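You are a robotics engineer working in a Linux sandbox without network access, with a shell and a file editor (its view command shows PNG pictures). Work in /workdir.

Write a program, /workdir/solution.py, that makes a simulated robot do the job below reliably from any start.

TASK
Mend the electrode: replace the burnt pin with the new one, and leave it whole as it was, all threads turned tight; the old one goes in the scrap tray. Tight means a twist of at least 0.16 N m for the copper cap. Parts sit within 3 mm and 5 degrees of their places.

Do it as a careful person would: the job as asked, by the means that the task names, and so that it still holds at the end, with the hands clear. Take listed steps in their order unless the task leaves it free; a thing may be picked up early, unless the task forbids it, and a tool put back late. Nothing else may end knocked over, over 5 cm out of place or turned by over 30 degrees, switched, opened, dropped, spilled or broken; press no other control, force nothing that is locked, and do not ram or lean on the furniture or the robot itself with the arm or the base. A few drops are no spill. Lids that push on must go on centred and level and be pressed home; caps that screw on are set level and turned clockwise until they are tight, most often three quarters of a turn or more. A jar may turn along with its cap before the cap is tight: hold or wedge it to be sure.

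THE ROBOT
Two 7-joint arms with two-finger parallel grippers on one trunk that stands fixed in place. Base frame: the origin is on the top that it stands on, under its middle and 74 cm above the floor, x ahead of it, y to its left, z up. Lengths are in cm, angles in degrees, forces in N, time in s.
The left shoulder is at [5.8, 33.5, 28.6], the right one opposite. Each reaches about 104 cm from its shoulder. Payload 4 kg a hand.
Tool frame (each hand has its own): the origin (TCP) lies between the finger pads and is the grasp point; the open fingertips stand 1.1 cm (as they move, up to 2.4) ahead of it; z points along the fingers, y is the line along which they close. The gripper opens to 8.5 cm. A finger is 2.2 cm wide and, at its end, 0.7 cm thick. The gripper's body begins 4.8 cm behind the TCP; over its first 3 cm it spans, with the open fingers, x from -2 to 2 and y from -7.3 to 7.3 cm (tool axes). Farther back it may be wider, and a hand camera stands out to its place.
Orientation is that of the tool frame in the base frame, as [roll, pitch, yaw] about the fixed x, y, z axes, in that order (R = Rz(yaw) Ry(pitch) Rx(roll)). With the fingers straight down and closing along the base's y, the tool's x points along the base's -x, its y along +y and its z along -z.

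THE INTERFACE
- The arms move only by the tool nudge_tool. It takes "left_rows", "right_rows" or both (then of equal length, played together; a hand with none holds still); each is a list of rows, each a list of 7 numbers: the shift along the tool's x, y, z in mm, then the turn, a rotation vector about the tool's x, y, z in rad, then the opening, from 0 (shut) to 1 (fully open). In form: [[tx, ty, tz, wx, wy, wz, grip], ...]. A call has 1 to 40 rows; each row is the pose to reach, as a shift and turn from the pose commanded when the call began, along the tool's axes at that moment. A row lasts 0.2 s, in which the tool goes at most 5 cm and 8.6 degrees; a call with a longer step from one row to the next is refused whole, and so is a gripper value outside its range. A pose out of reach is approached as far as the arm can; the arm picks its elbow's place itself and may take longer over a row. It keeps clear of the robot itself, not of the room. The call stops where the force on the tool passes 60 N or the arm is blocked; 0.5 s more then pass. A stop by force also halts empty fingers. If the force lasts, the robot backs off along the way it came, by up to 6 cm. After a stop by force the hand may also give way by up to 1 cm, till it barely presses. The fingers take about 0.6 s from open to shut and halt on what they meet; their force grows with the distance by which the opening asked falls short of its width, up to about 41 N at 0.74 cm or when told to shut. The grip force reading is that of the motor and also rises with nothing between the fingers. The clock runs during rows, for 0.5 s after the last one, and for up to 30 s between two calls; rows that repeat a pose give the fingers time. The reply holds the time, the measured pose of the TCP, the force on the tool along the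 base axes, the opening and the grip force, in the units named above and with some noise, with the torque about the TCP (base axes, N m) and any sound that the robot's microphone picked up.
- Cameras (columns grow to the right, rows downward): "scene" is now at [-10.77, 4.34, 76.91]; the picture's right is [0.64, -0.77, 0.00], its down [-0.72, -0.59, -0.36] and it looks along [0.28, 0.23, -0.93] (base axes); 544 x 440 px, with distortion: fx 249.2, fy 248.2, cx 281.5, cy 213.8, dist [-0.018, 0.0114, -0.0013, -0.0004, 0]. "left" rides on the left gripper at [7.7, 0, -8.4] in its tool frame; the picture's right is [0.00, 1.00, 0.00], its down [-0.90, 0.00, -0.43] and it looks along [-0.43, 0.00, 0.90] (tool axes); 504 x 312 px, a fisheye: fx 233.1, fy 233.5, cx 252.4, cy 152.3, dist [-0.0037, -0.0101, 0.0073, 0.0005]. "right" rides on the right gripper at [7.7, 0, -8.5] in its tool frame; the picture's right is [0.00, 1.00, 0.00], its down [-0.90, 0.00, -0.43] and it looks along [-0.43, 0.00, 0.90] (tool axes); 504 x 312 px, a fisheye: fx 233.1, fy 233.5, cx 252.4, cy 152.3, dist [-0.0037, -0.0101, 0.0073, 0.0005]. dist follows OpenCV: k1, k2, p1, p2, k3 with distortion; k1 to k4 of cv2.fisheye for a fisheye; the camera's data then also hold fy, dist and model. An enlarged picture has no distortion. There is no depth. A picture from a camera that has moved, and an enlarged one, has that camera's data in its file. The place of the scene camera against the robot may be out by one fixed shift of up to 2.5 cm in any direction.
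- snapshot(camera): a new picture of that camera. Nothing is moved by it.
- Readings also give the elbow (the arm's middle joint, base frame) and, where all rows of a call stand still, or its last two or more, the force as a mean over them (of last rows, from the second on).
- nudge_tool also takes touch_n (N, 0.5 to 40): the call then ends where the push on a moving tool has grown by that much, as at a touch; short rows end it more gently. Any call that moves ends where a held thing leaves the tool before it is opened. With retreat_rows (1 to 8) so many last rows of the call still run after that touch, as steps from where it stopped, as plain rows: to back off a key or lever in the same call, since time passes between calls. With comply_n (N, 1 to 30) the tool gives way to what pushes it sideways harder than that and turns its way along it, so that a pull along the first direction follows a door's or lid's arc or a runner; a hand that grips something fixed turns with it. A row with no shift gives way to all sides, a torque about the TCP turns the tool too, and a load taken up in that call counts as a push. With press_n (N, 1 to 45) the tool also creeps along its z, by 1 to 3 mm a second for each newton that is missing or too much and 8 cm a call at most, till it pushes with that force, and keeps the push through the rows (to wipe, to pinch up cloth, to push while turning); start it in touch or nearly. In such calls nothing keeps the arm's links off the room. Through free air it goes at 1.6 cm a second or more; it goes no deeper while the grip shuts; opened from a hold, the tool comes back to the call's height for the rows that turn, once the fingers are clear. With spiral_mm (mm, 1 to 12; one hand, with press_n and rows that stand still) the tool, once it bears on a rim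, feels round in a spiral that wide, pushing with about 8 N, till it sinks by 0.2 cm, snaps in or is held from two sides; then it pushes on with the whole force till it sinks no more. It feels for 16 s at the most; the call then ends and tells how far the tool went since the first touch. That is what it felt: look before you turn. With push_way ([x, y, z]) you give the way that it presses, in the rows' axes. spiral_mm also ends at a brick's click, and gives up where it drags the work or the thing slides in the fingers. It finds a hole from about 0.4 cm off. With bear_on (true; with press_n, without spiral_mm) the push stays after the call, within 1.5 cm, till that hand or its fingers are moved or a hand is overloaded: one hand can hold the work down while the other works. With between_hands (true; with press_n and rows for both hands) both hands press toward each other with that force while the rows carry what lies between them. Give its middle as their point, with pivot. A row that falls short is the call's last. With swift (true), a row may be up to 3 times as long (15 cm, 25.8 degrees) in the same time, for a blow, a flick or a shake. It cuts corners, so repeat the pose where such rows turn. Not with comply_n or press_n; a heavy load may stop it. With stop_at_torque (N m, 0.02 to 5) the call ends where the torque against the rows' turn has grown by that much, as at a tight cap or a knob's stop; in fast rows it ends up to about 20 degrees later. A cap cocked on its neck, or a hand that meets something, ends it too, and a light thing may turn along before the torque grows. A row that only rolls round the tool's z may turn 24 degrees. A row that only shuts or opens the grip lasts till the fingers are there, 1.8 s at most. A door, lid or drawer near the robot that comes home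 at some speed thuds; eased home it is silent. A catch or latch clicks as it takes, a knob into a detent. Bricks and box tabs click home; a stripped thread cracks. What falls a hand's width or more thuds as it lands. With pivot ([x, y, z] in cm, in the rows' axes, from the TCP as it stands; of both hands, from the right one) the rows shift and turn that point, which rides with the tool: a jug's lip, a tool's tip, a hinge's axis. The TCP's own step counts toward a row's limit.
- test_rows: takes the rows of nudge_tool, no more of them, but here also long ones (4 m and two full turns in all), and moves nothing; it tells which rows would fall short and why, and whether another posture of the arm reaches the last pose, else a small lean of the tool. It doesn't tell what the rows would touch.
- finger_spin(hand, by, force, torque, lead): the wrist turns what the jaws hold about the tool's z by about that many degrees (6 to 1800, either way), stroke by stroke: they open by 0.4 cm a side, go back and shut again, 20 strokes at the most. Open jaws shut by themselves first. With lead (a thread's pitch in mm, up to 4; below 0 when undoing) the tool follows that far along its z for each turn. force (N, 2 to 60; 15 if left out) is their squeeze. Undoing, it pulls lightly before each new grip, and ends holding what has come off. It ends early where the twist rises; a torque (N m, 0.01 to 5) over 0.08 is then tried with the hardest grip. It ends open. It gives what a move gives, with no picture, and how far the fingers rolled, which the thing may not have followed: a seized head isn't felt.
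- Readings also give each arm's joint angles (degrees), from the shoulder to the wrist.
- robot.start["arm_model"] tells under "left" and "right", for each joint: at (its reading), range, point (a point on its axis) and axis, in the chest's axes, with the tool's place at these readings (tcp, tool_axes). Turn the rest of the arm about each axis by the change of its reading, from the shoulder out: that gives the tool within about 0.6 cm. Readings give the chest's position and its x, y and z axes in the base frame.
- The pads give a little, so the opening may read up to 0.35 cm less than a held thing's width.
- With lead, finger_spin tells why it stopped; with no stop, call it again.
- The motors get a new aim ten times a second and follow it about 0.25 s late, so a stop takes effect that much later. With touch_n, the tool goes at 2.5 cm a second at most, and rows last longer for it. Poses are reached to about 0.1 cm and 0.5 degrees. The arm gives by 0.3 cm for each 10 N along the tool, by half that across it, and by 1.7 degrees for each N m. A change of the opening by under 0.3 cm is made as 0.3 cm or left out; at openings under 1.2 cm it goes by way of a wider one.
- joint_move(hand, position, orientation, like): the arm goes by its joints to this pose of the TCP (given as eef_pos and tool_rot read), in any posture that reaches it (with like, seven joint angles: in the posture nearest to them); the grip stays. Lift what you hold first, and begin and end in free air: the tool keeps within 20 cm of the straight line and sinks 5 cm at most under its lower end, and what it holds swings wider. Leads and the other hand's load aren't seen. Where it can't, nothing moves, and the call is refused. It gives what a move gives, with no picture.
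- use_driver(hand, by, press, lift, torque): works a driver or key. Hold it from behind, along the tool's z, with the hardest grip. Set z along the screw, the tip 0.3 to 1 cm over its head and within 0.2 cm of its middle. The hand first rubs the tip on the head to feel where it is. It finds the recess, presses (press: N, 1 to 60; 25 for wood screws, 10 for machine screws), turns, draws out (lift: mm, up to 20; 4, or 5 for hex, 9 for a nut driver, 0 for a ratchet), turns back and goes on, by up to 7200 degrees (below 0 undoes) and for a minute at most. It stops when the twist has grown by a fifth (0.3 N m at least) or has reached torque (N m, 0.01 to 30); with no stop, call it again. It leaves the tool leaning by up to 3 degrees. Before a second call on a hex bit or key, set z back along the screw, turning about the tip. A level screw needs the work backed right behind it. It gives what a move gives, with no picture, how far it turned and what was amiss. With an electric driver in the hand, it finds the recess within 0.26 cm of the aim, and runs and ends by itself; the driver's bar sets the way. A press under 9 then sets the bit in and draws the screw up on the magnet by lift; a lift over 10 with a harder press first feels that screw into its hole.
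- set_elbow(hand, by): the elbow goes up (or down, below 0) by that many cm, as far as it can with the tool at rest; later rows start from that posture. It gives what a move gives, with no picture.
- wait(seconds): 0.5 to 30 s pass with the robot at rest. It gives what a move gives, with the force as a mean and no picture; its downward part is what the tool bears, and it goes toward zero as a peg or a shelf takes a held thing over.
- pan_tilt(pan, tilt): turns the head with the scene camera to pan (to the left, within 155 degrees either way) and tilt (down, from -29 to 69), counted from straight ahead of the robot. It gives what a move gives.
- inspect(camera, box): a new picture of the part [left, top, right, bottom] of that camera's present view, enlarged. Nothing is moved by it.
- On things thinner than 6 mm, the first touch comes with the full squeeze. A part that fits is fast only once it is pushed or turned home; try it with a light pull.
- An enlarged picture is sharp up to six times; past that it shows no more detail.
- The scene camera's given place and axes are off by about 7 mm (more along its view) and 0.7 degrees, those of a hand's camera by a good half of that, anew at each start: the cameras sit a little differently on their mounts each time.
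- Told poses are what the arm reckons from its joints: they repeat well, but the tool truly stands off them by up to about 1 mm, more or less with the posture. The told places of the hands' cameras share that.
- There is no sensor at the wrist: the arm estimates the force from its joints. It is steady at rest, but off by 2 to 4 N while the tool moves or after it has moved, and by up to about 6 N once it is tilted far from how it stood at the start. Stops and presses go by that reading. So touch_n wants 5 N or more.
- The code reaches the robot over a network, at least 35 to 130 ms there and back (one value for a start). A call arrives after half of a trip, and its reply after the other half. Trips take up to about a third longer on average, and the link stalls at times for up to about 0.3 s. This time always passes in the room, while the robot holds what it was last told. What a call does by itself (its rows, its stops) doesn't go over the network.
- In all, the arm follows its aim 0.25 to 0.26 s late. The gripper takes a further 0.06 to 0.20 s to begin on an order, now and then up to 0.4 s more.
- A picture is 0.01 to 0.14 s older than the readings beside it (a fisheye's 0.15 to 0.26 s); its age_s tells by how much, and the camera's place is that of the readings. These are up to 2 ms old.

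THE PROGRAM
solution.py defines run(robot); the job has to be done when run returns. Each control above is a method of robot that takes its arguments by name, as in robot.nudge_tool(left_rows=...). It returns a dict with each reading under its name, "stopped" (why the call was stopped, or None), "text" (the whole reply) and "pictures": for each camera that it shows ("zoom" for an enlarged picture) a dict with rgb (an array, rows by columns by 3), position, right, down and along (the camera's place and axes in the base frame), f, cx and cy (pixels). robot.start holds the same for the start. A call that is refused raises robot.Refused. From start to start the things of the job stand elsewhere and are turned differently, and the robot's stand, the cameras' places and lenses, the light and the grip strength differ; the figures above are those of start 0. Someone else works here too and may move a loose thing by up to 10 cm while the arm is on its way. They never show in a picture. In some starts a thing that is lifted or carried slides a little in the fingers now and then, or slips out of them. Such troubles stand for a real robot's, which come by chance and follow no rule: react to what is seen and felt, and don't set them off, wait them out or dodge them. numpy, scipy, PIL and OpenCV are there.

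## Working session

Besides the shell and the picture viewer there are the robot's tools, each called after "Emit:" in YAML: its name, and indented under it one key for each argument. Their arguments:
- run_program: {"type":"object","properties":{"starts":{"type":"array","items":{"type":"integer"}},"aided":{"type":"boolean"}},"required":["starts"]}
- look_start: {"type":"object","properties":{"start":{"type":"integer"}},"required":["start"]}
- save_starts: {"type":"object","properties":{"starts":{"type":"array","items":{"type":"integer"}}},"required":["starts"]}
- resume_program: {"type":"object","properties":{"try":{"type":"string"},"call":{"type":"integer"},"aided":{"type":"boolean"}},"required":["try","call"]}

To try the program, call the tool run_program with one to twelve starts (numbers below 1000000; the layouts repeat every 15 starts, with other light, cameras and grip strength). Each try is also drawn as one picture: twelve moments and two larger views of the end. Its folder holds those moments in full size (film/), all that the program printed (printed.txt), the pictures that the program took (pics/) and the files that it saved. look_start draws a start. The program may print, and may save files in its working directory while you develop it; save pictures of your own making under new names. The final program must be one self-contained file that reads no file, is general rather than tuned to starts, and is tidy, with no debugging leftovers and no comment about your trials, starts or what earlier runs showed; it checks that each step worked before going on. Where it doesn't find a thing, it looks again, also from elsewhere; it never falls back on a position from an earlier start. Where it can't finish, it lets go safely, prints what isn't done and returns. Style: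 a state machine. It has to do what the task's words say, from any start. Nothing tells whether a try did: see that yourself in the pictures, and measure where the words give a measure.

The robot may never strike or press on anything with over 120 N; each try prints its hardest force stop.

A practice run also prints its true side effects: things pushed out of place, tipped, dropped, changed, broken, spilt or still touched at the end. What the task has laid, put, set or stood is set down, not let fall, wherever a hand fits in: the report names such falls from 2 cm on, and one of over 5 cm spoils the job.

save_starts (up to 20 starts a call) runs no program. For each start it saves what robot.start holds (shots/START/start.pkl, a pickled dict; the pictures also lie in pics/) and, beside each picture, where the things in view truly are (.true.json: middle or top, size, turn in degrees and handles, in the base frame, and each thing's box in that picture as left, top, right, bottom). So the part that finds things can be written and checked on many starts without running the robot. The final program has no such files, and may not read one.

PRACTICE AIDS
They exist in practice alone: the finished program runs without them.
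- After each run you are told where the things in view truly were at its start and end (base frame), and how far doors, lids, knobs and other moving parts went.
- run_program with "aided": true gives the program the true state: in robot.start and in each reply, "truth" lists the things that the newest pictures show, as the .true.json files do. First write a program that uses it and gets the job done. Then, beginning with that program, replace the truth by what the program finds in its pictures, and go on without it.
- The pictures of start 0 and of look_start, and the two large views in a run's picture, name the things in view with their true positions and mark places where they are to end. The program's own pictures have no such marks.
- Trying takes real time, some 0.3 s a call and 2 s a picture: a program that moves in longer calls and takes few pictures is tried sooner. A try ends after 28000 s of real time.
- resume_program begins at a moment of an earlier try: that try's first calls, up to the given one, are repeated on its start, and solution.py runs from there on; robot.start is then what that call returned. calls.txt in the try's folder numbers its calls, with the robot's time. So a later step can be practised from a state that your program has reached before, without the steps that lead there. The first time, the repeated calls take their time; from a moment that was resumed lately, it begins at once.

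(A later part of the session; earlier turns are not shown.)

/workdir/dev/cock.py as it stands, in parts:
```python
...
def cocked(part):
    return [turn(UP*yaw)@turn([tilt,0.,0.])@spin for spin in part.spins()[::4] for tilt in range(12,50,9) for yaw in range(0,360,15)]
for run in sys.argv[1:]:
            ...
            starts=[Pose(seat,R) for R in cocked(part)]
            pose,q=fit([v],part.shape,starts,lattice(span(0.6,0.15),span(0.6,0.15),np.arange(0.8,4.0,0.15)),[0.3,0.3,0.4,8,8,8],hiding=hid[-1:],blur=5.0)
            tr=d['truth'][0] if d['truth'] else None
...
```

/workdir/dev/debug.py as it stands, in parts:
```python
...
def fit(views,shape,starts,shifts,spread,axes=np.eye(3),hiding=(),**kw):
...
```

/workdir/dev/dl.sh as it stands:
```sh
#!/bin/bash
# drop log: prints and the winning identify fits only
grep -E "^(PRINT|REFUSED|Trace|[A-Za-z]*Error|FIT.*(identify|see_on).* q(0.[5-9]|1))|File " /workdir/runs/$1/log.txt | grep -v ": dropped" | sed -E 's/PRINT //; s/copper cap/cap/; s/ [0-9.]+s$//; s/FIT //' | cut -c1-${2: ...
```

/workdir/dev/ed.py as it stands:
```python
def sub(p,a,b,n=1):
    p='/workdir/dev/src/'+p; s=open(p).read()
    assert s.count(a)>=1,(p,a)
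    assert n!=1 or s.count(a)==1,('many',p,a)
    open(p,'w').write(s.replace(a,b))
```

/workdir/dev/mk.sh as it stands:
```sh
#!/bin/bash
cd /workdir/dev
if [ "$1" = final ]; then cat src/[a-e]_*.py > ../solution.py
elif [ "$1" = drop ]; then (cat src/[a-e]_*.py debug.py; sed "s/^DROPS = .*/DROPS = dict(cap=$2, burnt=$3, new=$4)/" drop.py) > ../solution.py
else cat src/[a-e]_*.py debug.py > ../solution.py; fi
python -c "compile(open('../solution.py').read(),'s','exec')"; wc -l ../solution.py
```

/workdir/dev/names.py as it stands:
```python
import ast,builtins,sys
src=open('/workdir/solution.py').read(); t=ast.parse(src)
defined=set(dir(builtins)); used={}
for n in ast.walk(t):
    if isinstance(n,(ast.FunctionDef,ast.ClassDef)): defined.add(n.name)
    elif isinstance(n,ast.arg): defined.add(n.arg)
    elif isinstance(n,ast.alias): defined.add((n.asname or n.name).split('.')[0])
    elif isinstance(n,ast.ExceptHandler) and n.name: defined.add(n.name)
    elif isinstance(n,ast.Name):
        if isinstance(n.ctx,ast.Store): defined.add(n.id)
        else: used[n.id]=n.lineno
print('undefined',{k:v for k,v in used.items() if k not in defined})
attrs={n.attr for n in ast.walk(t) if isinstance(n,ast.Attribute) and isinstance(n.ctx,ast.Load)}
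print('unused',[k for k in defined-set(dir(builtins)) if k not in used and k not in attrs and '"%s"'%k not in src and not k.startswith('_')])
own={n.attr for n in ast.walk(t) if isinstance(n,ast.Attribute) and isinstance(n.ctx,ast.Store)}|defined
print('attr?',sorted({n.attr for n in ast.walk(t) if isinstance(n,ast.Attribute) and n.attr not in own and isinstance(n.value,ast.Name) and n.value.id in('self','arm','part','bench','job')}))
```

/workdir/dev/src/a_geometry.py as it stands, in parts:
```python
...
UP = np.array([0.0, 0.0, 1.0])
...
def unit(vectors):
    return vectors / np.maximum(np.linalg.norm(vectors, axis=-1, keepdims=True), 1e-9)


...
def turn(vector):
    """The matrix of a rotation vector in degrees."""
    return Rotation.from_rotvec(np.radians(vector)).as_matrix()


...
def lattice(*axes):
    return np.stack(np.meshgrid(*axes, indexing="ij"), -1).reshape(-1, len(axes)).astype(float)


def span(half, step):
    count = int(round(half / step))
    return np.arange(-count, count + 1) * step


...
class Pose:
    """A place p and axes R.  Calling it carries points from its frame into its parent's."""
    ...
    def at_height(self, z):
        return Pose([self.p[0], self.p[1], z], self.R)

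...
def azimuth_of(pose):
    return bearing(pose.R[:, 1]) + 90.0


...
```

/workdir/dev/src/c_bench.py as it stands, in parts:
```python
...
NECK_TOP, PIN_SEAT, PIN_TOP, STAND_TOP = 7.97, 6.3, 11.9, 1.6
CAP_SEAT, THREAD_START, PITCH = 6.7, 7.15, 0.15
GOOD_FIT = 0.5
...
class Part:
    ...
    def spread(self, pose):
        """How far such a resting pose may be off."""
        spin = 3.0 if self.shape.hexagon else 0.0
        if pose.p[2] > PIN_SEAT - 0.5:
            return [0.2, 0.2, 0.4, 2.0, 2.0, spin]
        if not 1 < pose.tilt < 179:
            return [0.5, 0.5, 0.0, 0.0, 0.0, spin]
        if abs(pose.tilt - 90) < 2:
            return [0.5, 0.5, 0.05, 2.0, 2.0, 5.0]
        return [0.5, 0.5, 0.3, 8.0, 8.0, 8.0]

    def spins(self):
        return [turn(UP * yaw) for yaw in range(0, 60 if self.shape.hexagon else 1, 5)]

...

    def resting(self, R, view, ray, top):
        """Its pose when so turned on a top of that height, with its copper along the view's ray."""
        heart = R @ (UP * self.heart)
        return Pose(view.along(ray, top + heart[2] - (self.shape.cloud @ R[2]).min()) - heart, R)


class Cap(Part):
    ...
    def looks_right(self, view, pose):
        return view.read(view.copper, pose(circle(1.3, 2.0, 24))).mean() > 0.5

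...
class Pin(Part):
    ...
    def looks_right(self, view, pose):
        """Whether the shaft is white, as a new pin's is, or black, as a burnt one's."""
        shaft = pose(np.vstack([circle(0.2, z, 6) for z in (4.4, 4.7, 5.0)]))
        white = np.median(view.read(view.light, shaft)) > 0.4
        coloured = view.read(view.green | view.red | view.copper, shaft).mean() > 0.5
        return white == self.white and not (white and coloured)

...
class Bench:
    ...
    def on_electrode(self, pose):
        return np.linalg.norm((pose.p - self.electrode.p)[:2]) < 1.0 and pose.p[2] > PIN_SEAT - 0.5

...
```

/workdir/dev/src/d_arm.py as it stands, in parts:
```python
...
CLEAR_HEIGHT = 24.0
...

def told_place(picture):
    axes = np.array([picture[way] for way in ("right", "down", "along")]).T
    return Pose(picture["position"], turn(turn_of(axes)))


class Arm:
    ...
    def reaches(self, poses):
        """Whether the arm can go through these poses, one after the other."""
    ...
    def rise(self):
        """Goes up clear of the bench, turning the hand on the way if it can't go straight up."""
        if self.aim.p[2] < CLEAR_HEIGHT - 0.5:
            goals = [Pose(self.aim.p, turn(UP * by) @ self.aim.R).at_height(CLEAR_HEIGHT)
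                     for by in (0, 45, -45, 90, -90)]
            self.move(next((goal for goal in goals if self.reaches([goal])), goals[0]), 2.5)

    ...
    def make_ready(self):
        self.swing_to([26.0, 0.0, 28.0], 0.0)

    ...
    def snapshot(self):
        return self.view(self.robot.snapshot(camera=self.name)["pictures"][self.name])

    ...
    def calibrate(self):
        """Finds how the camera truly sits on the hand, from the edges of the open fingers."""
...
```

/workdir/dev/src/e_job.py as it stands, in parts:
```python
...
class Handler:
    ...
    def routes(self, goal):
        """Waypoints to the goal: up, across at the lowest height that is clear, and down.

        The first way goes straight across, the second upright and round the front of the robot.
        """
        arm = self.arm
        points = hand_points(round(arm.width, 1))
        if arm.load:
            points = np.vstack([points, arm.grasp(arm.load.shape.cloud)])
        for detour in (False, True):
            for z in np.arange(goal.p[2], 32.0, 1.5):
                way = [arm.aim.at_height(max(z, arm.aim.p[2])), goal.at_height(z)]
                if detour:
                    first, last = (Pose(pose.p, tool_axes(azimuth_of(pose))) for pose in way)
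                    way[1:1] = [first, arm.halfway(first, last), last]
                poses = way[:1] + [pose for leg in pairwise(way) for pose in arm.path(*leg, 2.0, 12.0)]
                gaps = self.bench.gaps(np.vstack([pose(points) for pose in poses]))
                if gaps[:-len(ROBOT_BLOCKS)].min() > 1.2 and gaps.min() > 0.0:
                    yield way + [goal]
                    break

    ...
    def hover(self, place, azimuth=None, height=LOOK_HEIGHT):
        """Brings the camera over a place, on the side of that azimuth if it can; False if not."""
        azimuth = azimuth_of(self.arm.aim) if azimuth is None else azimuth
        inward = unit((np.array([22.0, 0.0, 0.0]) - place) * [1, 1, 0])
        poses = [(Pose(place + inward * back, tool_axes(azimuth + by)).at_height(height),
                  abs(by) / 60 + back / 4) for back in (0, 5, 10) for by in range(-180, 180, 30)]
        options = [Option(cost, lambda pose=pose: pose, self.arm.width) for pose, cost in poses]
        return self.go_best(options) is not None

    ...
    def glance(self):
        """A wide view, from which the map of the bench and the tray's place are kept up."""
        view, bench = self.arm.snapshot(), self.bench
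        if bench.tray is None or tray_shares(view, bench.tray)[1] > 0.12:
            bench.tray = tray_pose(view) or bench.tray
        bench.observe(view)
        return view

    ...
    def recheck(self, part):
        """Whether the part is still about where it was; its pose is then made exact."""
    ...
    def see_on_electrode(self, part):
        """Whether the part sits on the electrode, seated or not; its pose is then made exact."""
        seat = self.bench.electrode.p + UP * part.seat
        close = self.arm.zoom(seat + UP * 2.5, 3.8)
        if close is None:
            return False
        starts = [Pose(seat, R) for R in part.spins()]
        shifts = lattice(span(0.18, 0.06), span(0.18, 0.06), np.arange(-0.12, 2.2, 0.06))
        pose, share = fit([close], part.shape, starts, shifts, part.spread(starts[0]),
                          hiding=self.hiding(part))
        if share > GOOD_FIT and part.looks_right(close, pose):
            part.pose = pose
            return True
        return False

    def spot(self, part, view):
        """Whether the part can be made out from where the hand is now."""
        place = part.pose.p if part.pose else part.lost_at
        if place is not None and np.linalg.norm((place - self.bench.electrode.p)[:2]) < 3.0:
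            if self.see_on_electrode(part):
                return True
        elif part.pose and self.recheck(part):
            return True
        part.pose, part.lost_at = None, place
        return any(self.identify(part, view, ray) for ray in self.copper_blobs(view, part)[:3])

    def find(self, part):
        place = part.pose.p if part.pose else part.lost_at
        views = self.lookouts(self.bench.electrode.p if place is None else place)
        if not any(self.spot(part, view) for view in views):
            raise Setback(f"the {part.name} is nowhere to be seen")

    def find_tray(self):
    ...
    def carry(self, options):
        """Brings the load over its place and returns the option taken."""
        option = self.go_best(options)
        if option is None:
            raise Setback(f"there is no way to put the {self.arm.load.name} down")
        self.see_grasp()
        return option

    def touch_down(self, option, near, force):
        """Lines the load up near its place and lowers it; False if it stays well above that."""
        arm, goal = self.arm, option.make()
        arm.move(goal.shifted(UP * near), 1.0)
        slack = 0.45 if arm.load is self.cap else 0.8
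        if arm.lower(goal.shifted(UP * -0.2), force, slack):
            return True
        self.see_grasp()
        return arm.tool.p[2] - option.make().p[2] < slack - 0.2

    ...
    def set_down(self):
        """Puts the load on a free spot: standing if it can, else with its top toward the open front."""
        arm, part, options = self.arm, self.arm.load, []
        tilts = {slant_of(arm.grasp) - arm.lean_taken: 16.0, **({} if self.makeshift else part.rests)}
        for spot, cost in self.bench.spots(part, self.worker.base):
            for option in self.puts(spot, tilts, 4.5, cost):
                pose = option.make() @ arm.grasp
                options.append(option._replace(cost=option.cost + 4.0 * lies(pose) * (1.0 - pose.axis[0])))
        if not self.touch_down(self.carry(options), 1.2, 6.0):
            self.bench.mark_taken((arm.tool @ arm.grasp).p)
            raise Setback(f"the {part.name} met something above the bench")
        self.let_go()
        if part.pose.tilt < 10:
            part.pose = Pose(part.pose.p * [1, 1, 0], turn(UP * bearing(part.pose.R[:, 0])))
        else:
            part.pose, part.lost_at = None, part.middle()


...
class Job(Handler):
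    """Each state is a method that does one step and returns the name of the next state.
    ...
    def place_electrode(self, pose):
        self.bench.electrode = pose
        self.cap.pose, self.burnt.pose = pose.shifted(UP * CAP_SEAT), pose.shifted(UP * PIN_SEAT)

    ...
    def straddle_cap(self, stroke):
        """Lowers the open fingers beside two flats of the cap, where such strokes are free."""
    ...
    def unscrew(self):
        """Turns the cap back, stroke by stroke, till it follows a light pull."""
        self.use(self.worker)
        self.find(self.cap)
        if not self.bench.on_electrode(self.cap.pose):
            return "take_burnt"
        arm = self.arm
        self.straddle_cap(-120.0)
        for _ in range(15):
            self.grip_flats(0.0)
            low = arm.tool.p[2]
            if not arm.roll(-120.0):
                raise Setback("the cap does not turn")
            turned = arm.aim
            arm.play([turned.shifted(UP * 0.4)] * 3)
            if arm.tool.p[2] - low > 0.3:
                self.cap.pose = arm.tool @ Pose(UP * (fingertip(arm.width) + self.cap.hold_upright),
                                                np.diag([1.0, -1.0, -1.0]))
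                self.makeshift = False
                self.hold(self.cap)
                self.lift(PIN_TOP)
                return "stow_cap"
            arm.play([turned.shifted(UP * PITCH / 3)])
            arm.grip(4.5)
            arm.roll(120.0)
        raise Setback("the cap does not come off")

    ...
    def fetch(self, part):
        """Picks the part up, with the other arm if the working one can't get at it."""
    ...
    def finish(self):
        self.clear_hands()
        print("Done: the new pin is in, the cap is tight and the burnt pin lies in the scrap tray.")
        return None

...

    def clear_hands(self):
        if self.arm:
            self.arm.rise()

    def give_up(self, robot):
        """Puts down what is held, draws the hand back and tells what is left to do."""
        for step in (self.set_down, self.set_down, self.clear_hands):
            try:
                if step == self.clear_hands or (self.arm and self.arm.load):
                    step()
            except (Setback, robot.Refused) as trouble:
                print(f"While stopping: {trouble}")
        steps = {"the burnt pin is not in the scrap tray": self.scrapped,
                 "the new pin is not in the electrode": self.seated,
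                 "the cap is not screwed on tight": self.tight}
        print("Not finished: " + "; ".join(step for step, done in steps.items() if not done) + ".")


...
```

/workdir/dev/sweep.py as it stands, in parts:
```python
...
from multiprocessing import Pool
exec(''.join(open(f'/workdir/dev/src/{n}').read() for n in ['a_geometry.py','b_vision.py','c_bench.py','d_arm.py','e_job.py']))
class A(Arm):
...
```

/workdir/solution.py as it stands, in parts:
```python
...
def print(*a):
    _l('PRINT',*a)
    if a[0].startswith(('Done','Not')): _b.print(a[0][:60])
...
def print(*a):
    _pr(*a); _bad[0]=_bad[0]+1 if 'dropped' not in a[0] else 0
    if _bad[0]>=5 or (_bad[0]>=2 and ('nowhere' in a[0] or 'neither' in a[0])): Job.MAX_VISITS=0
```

```bash
cd /workdir/dev && python - <<'EOF'
from ed import sub
sub('c_bench.py','''    def resting(self, R, view''','''    def perches(self):
        """The ways it can sit on the electrode, as turns, shifts from its seat and their coarseness."""
        yield self.spins(), lattice(span(0.18, 0.06), span(0.18, 0.06), np.arange(-0.12, 2.2, 0.06)), 2.0
        cocked = [turn(UP * yaw) @ turn([tilt, 0.0, 0.0]) @ spin for spin in self.spins()[::6]
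                  for tilt in range(12, 50, 9) for yaw in range(0, 360, 15)]
        yield cocked, lattice(span(0.6, 0.2), span(0.6, 0.2), np.arange(0.8, 4.0, 0.2)), 5.0

    def resting(self, R, view''')
sub('c_bench.py','''        if pose.p[2] > PIN_SEAT - 0.5:
            return [0.2''','''        if pose.p[2] > PIN_SEAT - 0.5 and pose.tilt < 10:
            return [0.2''')
sub('e_job.py','''        starts = [Pose(seat, R) for R in part.spins()]
        shifts = lattice(span(0.18, 0.06), span(0.18, 0.06), np.arange(-0.12, 2.2, 0.06))
        pose, share = fit([close], part.shape, starts, shifts, part.spread(starts[0]),
                          hiding=self.hiding(part))
        if share > GOOD_FIT and part.looks_right(close, pose):
            part.pose = pose
            return True
        return False
''','''        for turns, shifts, blur in part.perches():
            starts = [Pose(seat, R) for R in turns]
            pose, share = fit([close], part.shape, starts, shifts, part.spread(starts[0]),
                              hiding=self.hiding(part), blur=blur)
            if share > GOOD_FIT and part.looks_right(close, pose):
                part.pose = pose
                return True
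        return False
''')
sub('e_job.py','''        if place is not None and np.linalg.norm((place - self.bench.electrode.p)[:2]) < 3.0:
            if self.see_on_electrode(part):
                return True
        elif part.pose and self.recheck(part):
            return True
''','''        if part.pose and not self.bench.on_electrode(part.pose):
            if self.recheck(part):
                return True
        elif place is not None and np.linalg.norm((place - self.bench.electrode.p)[:2]) < 7.0:
            if self.see_on_electrode(part):
                return True
''')
sub('e_job.py','''            return "take_burnt"
        arm = self.arm
        self.straddle_cap(-120.0)''','''            return "take_burnt"
        if self.cap.pose.p[2] > THREAD_START + 0.35:
            self.fetch(self.cap)
            return "stow_cap"
        arm = self.arm
        self.straddle_cap(-120.0)''')
sub('e_job.py','''        azimuth = azimuth_of(self.arm.aim) if azimuth is None else azimuth
        inward''','''        arm = self.arm
        azimuth = azimuth_of(arm.aim) if azimuth is None else azimuth
        if arm.aim.p[2] < height - 0.5 and not arm.reaches([arm.aim.at_height(height)]):
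            arm.make_ready()
        inward''')
sub('e_job.py','pose, self.arm.width) for pose, cost in poses]','pose, arm.width) for pose, cost in poses]')
sub('e_job.py','inward = unit((np.array([22.0, 0.0, 0.0]) - place) * [1, 1, 0])','inward = toward_middle(place)')
sub('d_arm.py','''def told_place(''','''def toward_middle(place):
    """The level way from a place to where both arms reach with ease."""
    return unit((np.array([22.0, 0.0, 0.0]) - place) * [1, 1, 0])


def told_place(''')
sub('d_arm.py','''        """Goes up clear of the bench, turning the hand on the way if it can't go straight up."""
        if self.aim.p[2] < CLEAR_HEIGHT - 0.5:
            goals = [Pose(self.aim.p, turn(UP * by) @ self.aim.R).at_height(CLEAR_HEIGHT)
                     for by in (0, 45, -45, 90, -90)]
''','''        """Goes up clear of the bench, aslant or turning if the arm can't go straight up."""
        top = self.aim.at_height(CLEAR_HEIGHT)
        if self.aim.p[2] < CLEAR_HEIGHT - 0.5:
            goals = [Pose(top.p + toward_middle(top.p) * back, turn(UP * by) @ top.R)
                     for by in (0, 45, -45, 90, -90) for back in (0.0, 6.0)]
''')
EOF
sed -i 's/for spin in part.spins()\[::4\]/for spin in part.spins()[::6]/; s/span(0.6,0.15),span(0.6,0.15),np.arange(0.8,4.0,0.15)/span(0.6,0.2),span(0.6,0.2),np.arange(0.8,4.0,0.2)/; s/\[0.3,0.3,0.4,8,8,8\]/part.spread(starts[0])/' cock.py; python cock.py 033_start2 026_start5 | cut -c1-75,130-; python names.py; ./mk.sh drop 3 0 0
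```

```text
033_start2 7 c q0 0.89 q 0.65 [-0.07 -0.07  0.02] tilt 0 mid [14.5   7.96  
033_start2 7 p q0 0.89 q 0.39 [0.68 0.15 0.86] tilt 13 mid [14.63  7.99  9.
033_start2 9 c q0 0.22 q 0.91 [ 0.01 -0.21  2.64] tilt 36 mid [14.28  8.82 
033_start2 9 p q0 0.22 q 0.31 [-0.59 -0.27  0.99] tilt 21 mid [12.99  7.9  
033_start2 14 c q0 0.20 q 0.92 [ 0.01 -0.23  2.62] tilt 36 mid [14.28  8.79
033_start2 14 p q0 0.20 q 0.22 [-0.01  0.29  0.94] tilt 33 mid [15.83  9.15
033_start2 100 c q0 0.24 q 0.89 [ 0.   -0.21  2.62] tilt 36 mid [14.27  8.8
033_start2 100 p q0 0.24 q 0.23 [-0.34 -0.3   1.03] tilt 29 mid [12.91  7.3
033_start2 105 c q0 0.23 q 0.92 [ 0.07 -0.25  2.64] tilt 36 mid [14.34  8.7
033_start2 105 p q0 0.23 q 0.27 [ 0.05 -0.57  1.41] tilt 50 mid [12.54  6.8
033_start2 110 c q0 0.22 q 0.86 [ 0.05 -0.03  2.63] tilt 36 mid [14.31  8.9
033_start2 110 p q0 0.22 q 0.39 [-0.22  0.11  0.85] tilt 21 mid [14.2   9.1
033_start2 115 c q0 0.20 q 0.84 [ 0.21 -0.05  2.63] tilt 36 mid [14.47  8.9
033_start2 115 p q0 0.20 q 0.33 [0.13 0.11 3.38] tilt 22 mid [14.96  9.17 1
033_start2 128 c q0 0.27 q 0.89 [ 0.15 -0.06  2.67] tilt 36 mid [14.41  8.9
033_start2 128 p q0 0.27 q 0.37 [-0.45  0.04  0.8 ] tilt 29 mid [15.14  7.1
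033_start2 133 c q0 0.20 q 0.91 [ 0.14 -0.03  2.65] tilt 36 mid [14.41  8.9
033_start2 133 p q0 0.20 q 0.34 [0.64 0.26 0.8 ] tilt 12 mid [14.83  8.73  
026_start5 7 c q0 0.87 q 0.81 [ 0.02  0.03 -0.02] tilt 0 mid [19.54 23.08  
026_start5 7 p q0 0.87 q 0.35 [0.8  0.05 0.98] tilt 14 mid [19.66 23.07 10.
026_start5 9 c q0 0.22 q 0.30 [0.17 0.03 0.65] tilt 32 mid [19.46 23.99  8.
026_start5 9 p q0 0.22 q 0.38 [-0.37  0.4   0.9 ] tilt 16 mid [19.23 24.21 
undefined {}
unused []
attr? []
1773 ../solution.py
```

Emit:
run_program:
  starts: [2,10]
  aided: true

```text
start 2: the program ran to its end; ended at 420 s after 334 calls; force stops 0; side effects: le cap is still touched; picture: runs/034_start2/film.png
truly, at the start (base frame, cm): pin middle [19.6, 3.3, 2.8], turned -126.0 degrees; copper cap middle [14.5, 8.0, 8.5], turned 90.0 degrees; burnt pin middle [14.5, 8.0, 9.1], turned 90.0 degrees; scrap top [15.5, -8.0, 0.4], turned 90.0 degrees; scrap tray middle [15.5, -8.0, 1.4], turned 90.0 degrees; pin stand middle [16.5, 23.0, 0.8], turned 90.0 degrees
truly, at the end (base frame, cm): pin middle [19.6, 3.3, 2.8], turned -126.0 degrees; copper cap middle [23.7, -4.8, 22.1], turned 90.0 degrees; burnt pin middle [14.5, 8.0, 9.1], turned 90.0 degrees; scrap top [15.5, -8.0, 0.4], turned 90.0 degrees; scrap tray middle [15.5, -8.0, 1.4], turned 90.0 degrees; pin stand middle [16.5, 23.0, 0.8], turned 90.0 degrees
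Not finished: the burnt pin is not in the scrap tray; the ne

start 10: the program ran to its end; ended at 427 s after 345 calls; force stops 0; side effects: none; picture: runs/034_start10/film.png
truly, at the start (base frame, cm): pin middle [24.2, 19.8, 2.8], turned -9.0 degrees; copper cap middle [19.5, 23.0, 8.5], turned 90.0 degrees; burnt pin middle [19.5, 23.0, 9.1], turned 90.0 degrees; scrap top [20.5, 7.0, 0.4], turned 90.0 degrees; scrap tray middle [20.5, 7.0, 1.4], turned 90.0 degrees; pin stand middle [21.5, 38.0, 0.8], turned 90.0 degrees
truly, at the end (base frame, cm): pin middle [24.2, 19.8, 2.8], turned -9.0 degrees; copper cap middle [19.5, 23.0, 8.9], turned 90.0 degrees; burnt pin middle [19.5, 23.0, 9.1], turned 90.0 degrees; scrap top [20.5, 6.8, 0.4], turned 89.0 degrees; pin stand middle [21.5, 38.2, 0.8], turned 89.0 degrees; scrap tray middle [20.5, 6.8, 1.4], turned 89.0 degrees; electrode leaflet middle [-12.2, 28.2, 13.3], turned 84.0 degrees
Done: the new pin is in, the cap is tight and the burnt pin
```

```bash
cd /workdir/dev && for s in 2 10; do echo == $s; ./dl.sh 034_start$s 130; done; grep -v "^      off" ../runs/034_start2/log.txt | grep -A45 "slipped out" | cut -c1-210 | head -70
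```

```text
== 2
5 identify PIN q0.88 [19.59 3.50 -0.00] tilt 0.0 yaw 0  ERR [-0.01 0.20 -0.00] tilt 0 pin
7 see_on_electrode CAP q0.90 [14.50 7.95 6.72] tilt 0.1 yaw 0  ERR [-0.00 -0.04 -0.03] tilt 0 cap
DROP cap [12.44 19.32 8.25] az 69 lean 33
  truth cap [7.9, 20.1, 1.5] 90
10 identify CAP q0.88 [9.26 19.07 1.50] tilt 89.8 yaw -132  ERR [0.06 0.13 0.01] tilt 90 cap
16 identify CAP q0.88 [4.31 14.38 1.49] tilt 90.2 yaw 10  ERR [0.02 0.16 -0.01] tilt 90 cap
22 identify CAP q0.91 [6.73 19.48 1.50] tilt 90.1 yaw 90  ERR [-0.02 -0.02 -0.01] tilt 90 cap
  pick makeshift False lean 55 right w 0.00
take_cap: the cap slipped out of the fingers
26 identify CAP q0.90 [6.01 19.43 1.51] tilt 90.1 yaw 85  ERR [-0.05 -0.03 0.01] tilt 90 cap
  pick makeshift False lean 30 right w 3.44
31 identify CAP q0.86 [8.98 19.83 0.00] tilt 0.0 yaw -9  ERR [0.08 0.13 -0.05] tilt 0 cap
DROP cap [15.84 -4.82 7.20] az 124 lean -18
  truth cap [16.5, -5.8, 2.2] 0
35 identify CAP q0.95 [16.42 -5.71 0.40] tilt 0.0 yaw 4  ERR [-0.08 0.09 -0.05] tilt 0 cap
  pick makeshift True lean 0 right w 3.00
put_cap: the cap met something above the bench
put_cap: the cap met something above the bench
put_cap: the cap met something above the bench
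put_cap: the cap met something above the bench
put_cap: the cap met something above the bench
While stopping: the cap met something above the bench
While stopping: the cap met something above the bench
Not finished: the burnt pin is not in the scrap tray; the new pin is not in the electrode; the cap is not screwed on tight.
== 10
4 identify PIN q0.90 [24.07 19.86 0.00] tilt 0.0 yaw 0  ERR [-0.13 0.06 0.00] tilt 0 pin
7 see_on_electrode CAP q0.88 [19.46 23.01 6.68] tilt 0.2 yaw -0  ERR [-0.03 0.01 -0.07] tilt 0 cap
DROP cap [23.64 31.65 7.81] az 155 lean 19
  truth cap [18.2, 31.4, 1.5] 90
10 identify CAP q0.87 [18.34 33.09 1.51] tilt 89.8 yaw -7  ERR [-0.06 -0.05 0.02] tilt 90 cap
  pick makeshift True lean 15 right w 3.44
14 identify CAP q0.85 [8.19 12.70 1.50] tilt 90.1 yaw 30  ERR [-0.04 -0.03 -0.01] tilt 90 cap
  pick makeshift False lean -15 right w 3.44
19 identify CAP q0.85 [16.87 -6.22 0.00] tilt 0.0 yaw 7  ERR [-0.13 0.08 -0.05] tilt 0 cap
DROP cap [24.45 15.18 7.21] az -12 lean -24
  truth cap [22.9, 15.3, 1.8] 0
23 identify CAP q0.83 [22.71 15.31 -0.00] tilt 0.0 yaw 6  ERR [-0.19 0.01 -0.05] tilt 0 cap
  pick makeshift True lean 30 right w 2.65
take_cap: the cap is no longer where it was
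29 identify CAP q0.84 [0.93 17.40 0.00] tilt 0.0 yaw 41  ERR [-0.07 -0.10 -0.05] tilt 0 cap
  pick makeshift False lean -15 right w 3.01
DROP cap [13.65 12.55 7.02] az 93 lean -14
  truth cap [13.7, 12.4, 1.8] 0
33 identify CAP q0.89 [13.61 12.32 0.00] tilt 0.0 yaw 33  ERR [-0.09 -0.08 -0.05] tilt 0 cap
  pick makeshift True lean -0 right w 3.44
41 see_on_electrode CAP q0.83 [19.35 22.92 7.14] tilt 0.1 yaw -0  ERR [-0.14 -0.08 -0.01] tilt 0 cap
Done: the new pin is in, the cap is tight and the burnt pin lies in the scrap tray.
PRINT take_cap: the copper cap slipped out of the fingers
STATE recover
STATE take_cap
  test every row is in reach
  test every row is in reach
  218 t244 nudge r[9.77 19.55 18.01] az-179.9 ln55.1 F[1 -2 -0] Tz-0.29 w0.00 gf29 J[34 73 -70 69 10 77 95] 
  219 t247 nudge r[6.73 19.48 17.97] az150.1 ln0.0 F[-1 1 0] Tz-0.06 w0.00 gf29 J[67 41 -40 80 28 68 40] 
  220 snapshot
  221 inspect
FIT 25 identify CAP q0.20 [8.01 19.32 0.00] tilt 0.0 yaw 31  ERR [0.21 0.02 0.25] tilt 90 copper cap 0.5s
FIT 26 identify CAP q0.90 [6.01 19.43 1.51] tilt 90.1 yaw 85  ERR [-0.05 -0.03 0.01] tilt 90 copper cap 1.8s
  222 t251 nudge r[6.73 19.47 17.97] az150.1 ln0.0 F[-1 1 0] Tz-0.06 w4.75 gf0 J[67 41 -40 80 28 68 40] 
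  test every row is in reach
  224 t253 nudge r[8.00 19.20 7.44] az174.6 ln30.0 F[-0 -1 0] Tz-0.02 w4.75 gf0 J[42 64 -57 85 24 54 81] 
  225 inspect
FIT 27 recheck CAP q0.81 [6.01 19.38 1.50] tilt 89.7 yaw 85  ERR [-0.05 -0.07 0.01] tilt 90 copper cap 0.2s
  226 t255 nudge r[8.10 19.17 6.47] az175.2 ln30.0 F[1 -1 0] Tz0.00 w4.75 gf0 J[42 65 -57 85 24 53 81] 
  227 t259 nudge r[8.09 19.18 2.81] az174.8 ln30.0 F[-0 -1 0] Tz-0.02 w4.75 gf0 J[43 68 -55 86 26 50 82] touch_n 
  228 inspect
FIT 28 recheck CAP q0.76 [6.05 19.37 1.48] tilt 89.9 yaw 85  ERR [-0.01 -0.08 -0.02] tilt 90 copper cap 0.2s
  229 t261 nudge r[8.09 19.17 2.83] az174.8 ln30.1 F[-0 -2 1] Tz-0.04 w3.48 gf38 J[43 68 -55 86 26 50 82] 
  230 t263 nudge r[8.06 19.19 6.43] az174.7 ln30.0 F[0 -2 -2] Tz-0.31 w3.44 gf39 J[42 64 -57 85 24 53 81] 
  231 inspect
FIT 29 in_fingers CAP q0.53 [6.06 19.38 4.89] tilt 89.8 yaw -95 grasp [0.93 0.00 2.38] slant -59.8 ERR [0.01 0.03 -0.10] tilt 93 copper cap 0.2s
PRINT   pick makeshift False lean 30 right w 3.44
STATE put_cap
  test right hand would fall short: row 6, 7 (row 6: joint 6 at its end (1 is at the shoulder); short by 0.1 cm and 7.0 degrees; another posture of the arm reaches the last pose
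  test every row is in reach
  234 t266 nudge r[8.05 19.21 7.45] az174.7 ln30.0 F[1 -1 -2] Tz-0.12 w3.44 gf37 J[42 64 -57 85 24 54 81] 
  235 t267 nudge r[8.06 19.18 7.45] az174.7 ln0.1 F[-1 0 -1] Tz-0.08 w3.44 gf38 J[65 51 -41 87 38 56 58] 
  236 t271 nudge r[20.01 19.52 7.49] az85.7 ln0.0 F[0 -0 -2] Tz-0.15 w3.44 gf38 J[64 47 -19 83 18 53 -3] 
  237 t273 nudge r[9.28 19.78 7.50] az20.2 ln-0.0 F[1 1 -1] Tz0.01 w3.44 gf38 J[85 44 -2 87 1 49 -67] 
  238 t275 nudge r[9.31 19.83 7.39] az19.9 ln-40.0 F[1 -2 -1] Tz-0.18 w3.44 gf37 J[62 64 -17 60 -16 83 -48] 
  239 inspect
FIT 30 in_fingers CAP q0.54 [8.65 19.61 4.90] tilt 20.1 yaw 52 grasp [0.93 0.01 2.38] slant -60.0 ERR [-0.11 -0.00 -0.06] tilt 23 copper cap 0.2s
  240 t277 nudge r[9.27 19.77 4.15] az19.8 ln-40.0 F[0 -2 -1] Tz-0.04 w3.44 gf38 J[63 66 -16 61 -16 80 -46] 
  241 t280 nudge r[9.25 19.82 2.94] az19.9 ln-40.2 F[0 -4 4] Tz-0.10 w3.44 gf38 J[63 68 -16 60 -16 79 -46] touch_n 
  242 t282 nudge r[9.26 19.83 2.94] az19.9 ln-40.2 F[-0 -3 0] Tz-0.12 w4.99 gf0 J[63 68 -16 60 -16 79 -46] 
  243 t284 nudge r[9.26 19.78 7.74] az19.8 ln-40.2 F[0 -2 1] Tz-0.25 w4.99 gf0 J[62 63 -17 61 -16 83 -48] 
STATE take_cap
  test every row is in reach
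  test every row is in reach
  246 t286 nudge r[9.21 19.83 18.01] az19.8 ln-40.2 F[0 -3 -1] Tz-0.46 w4.99 gf0 J[62 56 -18 56 -18 93 -53] 
  247 t288 nudge r[7.86 19.36 18.02] az20.4 ln0.1 F[-1 -0 -0] Tz-0.04 w4.99 gf0 J[84 36 -6 81 4 64 -71] 
  248 snapshot
  249 inspect
```

```bash
cd /workdir/dev && grep -v "^      off" ../runs/034_start2/log.txt | sed -n '/^FIT 35 identify/,$p' | cut -c1-190 | head -52
```

```text
FIT 35 identify CAP q0.95 [16.42 -5.71 0.40] tilt 0.0 yaw 4  ERR [-0.08 0.09 -0.05] tilt 0 copper cap 0.5s
  277 t324 nudge r[16.39 -5.70 18.00] az124.0 ln0.0 F[1 1 -0] Tz0.03 w4.68 gf0 J[40 11 -33 124 8 48 46] 
  test every row is in reach
  279 t332 nudge r[16.39 -6.07 8.61] az3.9 ln0.1 F[-0 0 0] Tz0.25 w4.68 gf0 J[67 21 -2 133 2 26 -67] 
  280 inspect
FIT 36 recheck CAP q0.82 [16.59 -5.70 0.40] tilt 0.0 yaw 4  ERR [0.09 0.10 -0.05] tilt 0 copper cap 0.3s
  281 t334 nudge r[16.60 -6.08 7.62] az3.9 ln0.1 F[-0 0 0] Tz0.02 w4.68 gf0 J[67 23 -2 134 2 24 -67] 
  282 t339 nudge r[16.61 -6.05 3.21] az3.9 ln0.1 F[-0 -1 0] Tz0.04 w4.68 gf0 J[68 31 -1 136 2 14 -67] touch_n 
  283 inspect
FIT 37 recheck CAP q0.89 [16.62 -5.69 0.40] tilt 0.0 yaw 4  ERR [0.12 0.11 -0.05] tilt 0 copper cap 0.3s
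  284 t340 nudge r[16.63 -6.05 3.27] az3.9 ln0.2 F[0 -0 0] Tz0.01 w3.00 gf38 J[68 31 -1 136 2 14 -67] 
  285 t342 nudge r[16.65 -6.01 6.52] az3.9 ln0.2 F[0 0 -2] Tz-0.15 w3.00 gf38 J[67 25 -2 134 2 21 -67] 
PRINT   pick makeshift True lean 0 right w 3.00
STATE put_cap
  test every row is in reach
  287 t344 nudge r[16.64 -6.05 16.40] az3.9 ln0.2 F[-1 0 -2] Tz-0.13 w3.00 gf38 J[66 10 -3 126 1 44 -65] 
  288 t348 nudge r[8.66 19.19 16.33] az40.0 ln0.2 F[-0 -1 -2] Tz0.03 w3.00 gf38 J[80 37 -12 83 8 61 -54] 
  289 t350 nudge r[8.63 19.23 7.34] az40.0 ln0.2 F[0 0 -1] Tz-0.03 w3.00 gf38 J[80 44 -11 88 10 48 -55] 
  290 t351 nudge r[8.69 19.17 4.09] az40.0 ln0.2 F[0 -0 -0] Tz-0.03 w3.00 gf38 J[81 47 -10 90 11 44 -56] 
  291 t354 nudge r[8.75 19.26 3.15] az40.0 ln0.2 F[-0 -0 1] Tz0.03 w3.00 gf38 J[81 48 -10 90 11 43 -56] touch_n >> stopped in row 8 (right hand): the force on the tool changed by as much as 
  292 t355 nudge r[8.75 19.26 3.15] az40.0 ln0.2 F[0 -0 1] Tz0.03 w3.00 gf38 J[81 48 -10 90 11 43 -56] touch_n >> stopped in row 3 (right hand): the force on the tool changed by as much as w
PRINT put_cap: the copper cap met something above the bench
STATE recover
STATE put_cap
  test every row is in reach
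  294 t357 nudge r[8.68 19.24 7.35] az40.0 ln0.0 F[0 -0 -2] Tz-0.27 w3.00 gf38 J[81 44 -11 88 10 49 -55] 
  295 t359 nudge r[22.54 15.68 7.39] az0.4 ln0.2 F[-1 1 -1] Tz-0.08 w3.00 gf38 J[71 42 -1 90 1 47 -72] 
  296 t360 nudge r[22.54 15.66 4.07] az-0.1 ln0.2 F[-1 0 -1] Tz0.18 w3.00 gf37 J[71 46 -0 92 1 43 -72] 
  297 t362 nudge r[22.44 15.64 3.17] az-0.1 ln0.2 F[-1 -1 1] Tz0.03 w3.00 gf38 J[71 46 -0 92 1 42 -72] touch_n >> stopped in row 7 (right hand): the force on the tool changed by as much as w
  298 t364 nudge r[22.44 15.62 3.17] az-0.1 ln0.2 F[-1 -1 1] Tz0.02 w3.00 gf38 J[71 46 -0 92 1 42 -72] touch_n >> stopped in row 3 (right hand): the force on the tool changed by as much as w
PRINT put_cap: the copper cap met something above the bench
STATE recover
STATE put_cap
  test every row is in reach
  300 t365 nudge r[22.46 15.62 7.31] az-0.1 ln0.2 F[0 0 -1] Tz-0.08 w3.00 gf38 J[71 42 -0 91 1 47 -72] 
  301 t367 nudge r[22.59 7.73 7.37] az20.0 ln-0.1 F[-0 1 -2] Tz0.11 w3.00 gf38 J[63 36 -6 106 6 39 -53] 
  302 t369 nudge r[22.61 7.66 4.05] az20.0 ln0.3 F[0 0 -1] Tz0.00 w3.00 gf38 J[64 39 -5 107 7 34 -54] 
  303 t370 nudge r[22.60 7.67 3.41] az20.0 ln0.3 F[1 0 0] Tz0.04 w3.00 gf37 J[64 40 -5 107 7 33 -54] touch_n >> stopped in row 6 (right hand): the force on the tool changed by as much as was
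  304 t372 nudge r[22.61 7.66 3.40] az20.1 ln0.2 F[0 0 0] Tz0.06 w3.00 gf38 J[64 40 -5 107 6 33 -54] touch_n >> stopped in row 4 (right hand): the force on the tool changed by as much as was
PRINT put_cap: the copper cap met something above the bench
STATE recover
STATE put_cap
  test every row is in reach
  306 t374 nudge r[22.63 7.56 16.35] az20.1 ln0.2 F[-0 0 -2] Tz-0.04 w3.00 gf38 J[63 27 -7 100 4 53 -52] 
  307 t377 nudge r[5.27 12.23 16.39] az59.9 ln0.3 F[-1 1 -1] Tz-0.06 w3.00 gf38 J[78 29 -19 98 11 54 -41] 
  308 t379 nudge r[5.33 12.37 7.46] az60.1 ln0.3 F[-0 0 -1] Tz-0.02 w3.00 gf38 J[80 38 -16 103 15 41 -44] 
  309 t381 nudge r[5.33 12.32 4.10] az60.1 ln0.2 F[0 0 0] Tz0.09 w3.00 gf38 J[81 41 -14 104 16 36 -45] 
  310 t382 nudge r[5.31 12.36 3.69] az60.1 ln0.2 F[0 -1 2] Tz0.01 w3.00 gf38 J[81 42 -14 104 16 36 -45] touch_n >> stopped in row 5 (right hand): the force on the tool changed by as much as 
  311 t384 nudge r[5.31 12.35 3.69] az60.1 ln0.2 F[0 -1 2] Tz-0.04 w3.00 gf38 J[81 42 -14 104 16 36 -45] touch_n >> stopped in row 4 (right hand): the force on the tool changed by as much as
PRINT put_cap: the copper cap met something above the bench
STATE recover
STATE put_cap
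```

```bash
cd /workdir/dev && python - <<'EOF'
from ed import sub
sub('e_job.py','''        slack = 0.45 if arm.load is self.cap else 0.8
''','''        slack = 2.5 if self.makeshift else 0.45 if arm.load is self.cap else 0.8
''')
sub('e_job.py','''        if not self.touch_down(self.carry(options), 1.2, 6.0):''','''        if not self.touch_down(self.carry(options), 3.0 if self.makeshift else 1.2, 6.0):''')
sub('e_job.py','''        for step in (self.set_down, self.set_down, self.clear_hands):
            try:
                if step == self.clear_hands or (self.arm and self.arm.load):
                    step()
            except (Setback, robot.Refused) as trouble:
                print(f"While stopping: {trouble}")
''','''        for _ in range(3 if self.arm else 0):
            try:
                if self.arm.load:
                    self.set_down()
                self.arm.rise()
                break
            except (Setback, robot.Refused) as trouble:
                print(f"While stopping: {trouble}")
                self.makeshift = True
''')
sub('e_job.py','''    def clear_hands(self):
        if self.arm:
            self.arm.rise()

''','')
sub('e_job.py','self.clear_hands()','self.arm.rise()')
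EOF
sed -n '/def lower/,/return False/p' src/d_arm.py
cat > res.py <<'EOF'

# ---- development only: start in mid-job
def _survey(self):
    self.arm=self.worker=self.arms[0]; self.arm.calibrate()
    self.place_electrode(Pose([14.5,8,0])); self.cap_yaw=0.0
    self.cap.pose=None; self.cap.lost_at=np.array([14.5,8,17.])
    self.glance(); self.find_tray(); self.find(self.new)
    return 'unscrew'
Job.survey=_survey
_run2=run
def run(robot):
    s=dict(robot.start); s['pictures']={k:robot.snapshot(camera=k)['pictures'][k] for k in('left','right')}
    class R:
        start=s
        def __getattr__(self,n): return getattr(robot,n)
    _run2(R())
EOF
./mk.sh; cat res.py >> ../solution.py; sed -n 110,116p ../runs/033_start2/calls.txt
```

```text
    def lower(self, goal, force, slack):
        """Goes down to the goal, or to a firm touch; False if that is over slack above it."""
        for _ in range(4):
            before = self.tool.p[2]
            step = max(0.2, (self.aim.p[2] - goal.p[2]) / 30)
            self.play(self.path(self.aim, goal, step), touch_n=force)
            if self.tool.p[2] - goal.p[2] < slack:
                return True
            if before - self.tool.p[2] < 0.15:
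                break
        return False
1733 ../solution.py
110 167.0 s inspect
111 168.4 s nudge_tool
112 172.0 s wait
113 172.0 s test_rows
114 173.2 s nudge_tool
115 173.2 s snapshot
116 173.3 s inspect
```

Emit:
resume_program:
  try: "033_start2"
  call: 114
  aided: true

```text
start 2: the program ran to its end; ended at 435 s after 195 calls; force stops 0; side effects: none; picture: runs/035_start2/film.png
truly, at the start (base frame, cm): pin middle [19.6, 3.3, 2.8], turned -126.0 degrees; copper cap middle [14.5, 8.0, 8.5], turned 90.0 degrees; burnt pin middle [14.5, 8.0, 9.1], turned 90.0 degrees; scrap top [15.5, -8.0, 0.4], turned 90.0 degrees; scrap tray middle [15.5, -8.0, 1.4], turned 90.0 degrees; pin stand middle [16.5, 23.0, 0.8], turned 90.0 degrees
truly, at the end (base frame, cm): pin middle [14.5, 8.0, 9.1], turned -86.0 degrees; copper cap middle [14.5, 8.0, 8.5], turned -150.0 degrees; burnt pin middle [16.7, -8.5, 1.1], turned 49.0 degrees; scrap top [15.5, -8.0, 0.4], turned 90.0 degrees; scrap tray middle [15.5, -8.0, 1.4], turned 90.0 degrees; pin stand middle [16.5, 23.0, 0.8], turned 90.0 degrees; electrode leaflet middle [-22.1, 11.3, 13.3], turned 84.0 degrees
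Done: the new pin is in, the cap is tight and the burnt pin
```

```bash
cd /workdir/dev && python - <<'EOF'
from ed import sub
sub('e_job.py','''        slack = 2.5 if self.makeshift else 0.45 if arm.load is self.cap else 0.8
''','''        slack = 0.45 if arm.load is self.cap else 0.8
''')
sub('e_job.py','''option.make().p[2] < slack - 0.2''','''option.make().p[2] < (2.5 if self.makeshift else slack - 0.2)''')
EOF
grep -v "^      off" ../runs/035_start2/log.txt | sed -n '/^STATE unscrew/,/STATE take_burnt/p' | cut -c1-150 | head -52; ./mk.sh drop 0 1 3
```

```text
STATE unscrew
  test every row is in reach
  13 snapshot
  14 inspect
FIT 4 see_on_electrode CAP q0.24 [14.39 7.94 6.66] tilt 0.5 yaw 0  ERR [0.07 -0.95 -2.39] tilt 36 copper cap 0.7s
FIT 5 see_on_electrode CAP q0.93 [14.61 7.84 9.30] tilt 36.1 yaw -141  ERR [0.02 -0.07 -0.08] tilt 36 copper cap 4.7s
  15 t188 nudge r[14.52 8.02 17.98] az-179.9 ln0.0 F[-0 -1 1] Tz-0.07 w4.72 gf0 J[34 48 -78 101 49 74 56] 
  test every row is in reach
  17 t192 nudge r[14.36 8.59 17.55] az106.5 ln-14.9 F[-2 -1 1] Tz0.14 w4.72 gf0 J[54 44 -52 88 35 82 -6] 
  18 t193 nudge r[14.35 8.62 16.54] az106.6 ln-14.9 F[-1 -1 1] Tz0.19 w4.72 gf0 J[53 45 -53 88 36 81 -7] 
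  19 t198 nudge r[14.43 8.57 12.08] az106.6 ln-14.9 F[1 -1 1] Tz0.05 w4.72 gf0 J[54 48 -50 91 39 75 -9] touch_n 
  20 t200 nudge r[14.44 8.53 12.08] az106.6 ln-15.0 F[0 -1 1] Tz0.10 w3.00 gf38 J[54 48 -50 91 39 75 -9] 
  21 t202 nudge r[14.42 8.60 17.27] az106.6 ln-15.3 F[-1 -0 -1] Tz-0.12 w3.00 gf38 J[54 44 -52 87 35 82 -6] 
  22 inspect
FIT 6 in_fingers CAP q0.84 [14.62 7.99 14.49] tilt 35.7 yaw 107 grasp [0.03 -0.00 2.84] slant 20.5 ERR [0.02 0.07 -0.09] tilt 36 copper cap 0.2s
PRINT   pick makeshift False lean -15 right w 3.00
STATE stow_cap
  test every row is in reach
  24 t205 nudge r[8.82 18.48 7.13] az80.1 ln20.3 F[-0 1 -0] Tz0.05 w3.00 gf38 J[73 38 -22 112 56 20 -60] 
  25 inspect
FIT 7 in_fingers CAP q0.85 [9.03 19.59 4.48] tilt 0.6 yaw 80 grasp [0.04 0.01 2.85] slant 20.4 ERR [0.01 0.09 -0.07] tilt 1 copper cap 0.2s
  26 t207 nudge r[8.78 18.48 3.88] az80.1 ln20.3 F[1 2 -0] Tz0.14 w3.00 gf37 J[79 41 -13 113 61 13 -66] 
  27 t210 nudge r[8.82 18.53 2.64] az80.1 ln20.4 F[0 0 3] Tz0.07 w3.00 gf38 J[82 42 -9 114 63 10 -69] touch_n 
  28 t211 nudge r[8.80 18.51 2.46] az80.0 ln20.4 F[-0 1 1] Tz0.04 w4.51 gf0 J[83 42 -8 114 64 9 -70] 
  29 t213 nudge r[8.82 18.50 7.45] az80.0 ln20.4 F[0 1 -1] Tz-0.07 w4.56 gf0 J[73 37 -22 112 55 20 -59] 
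STATE take_burnt
1772 ../solution.py
```

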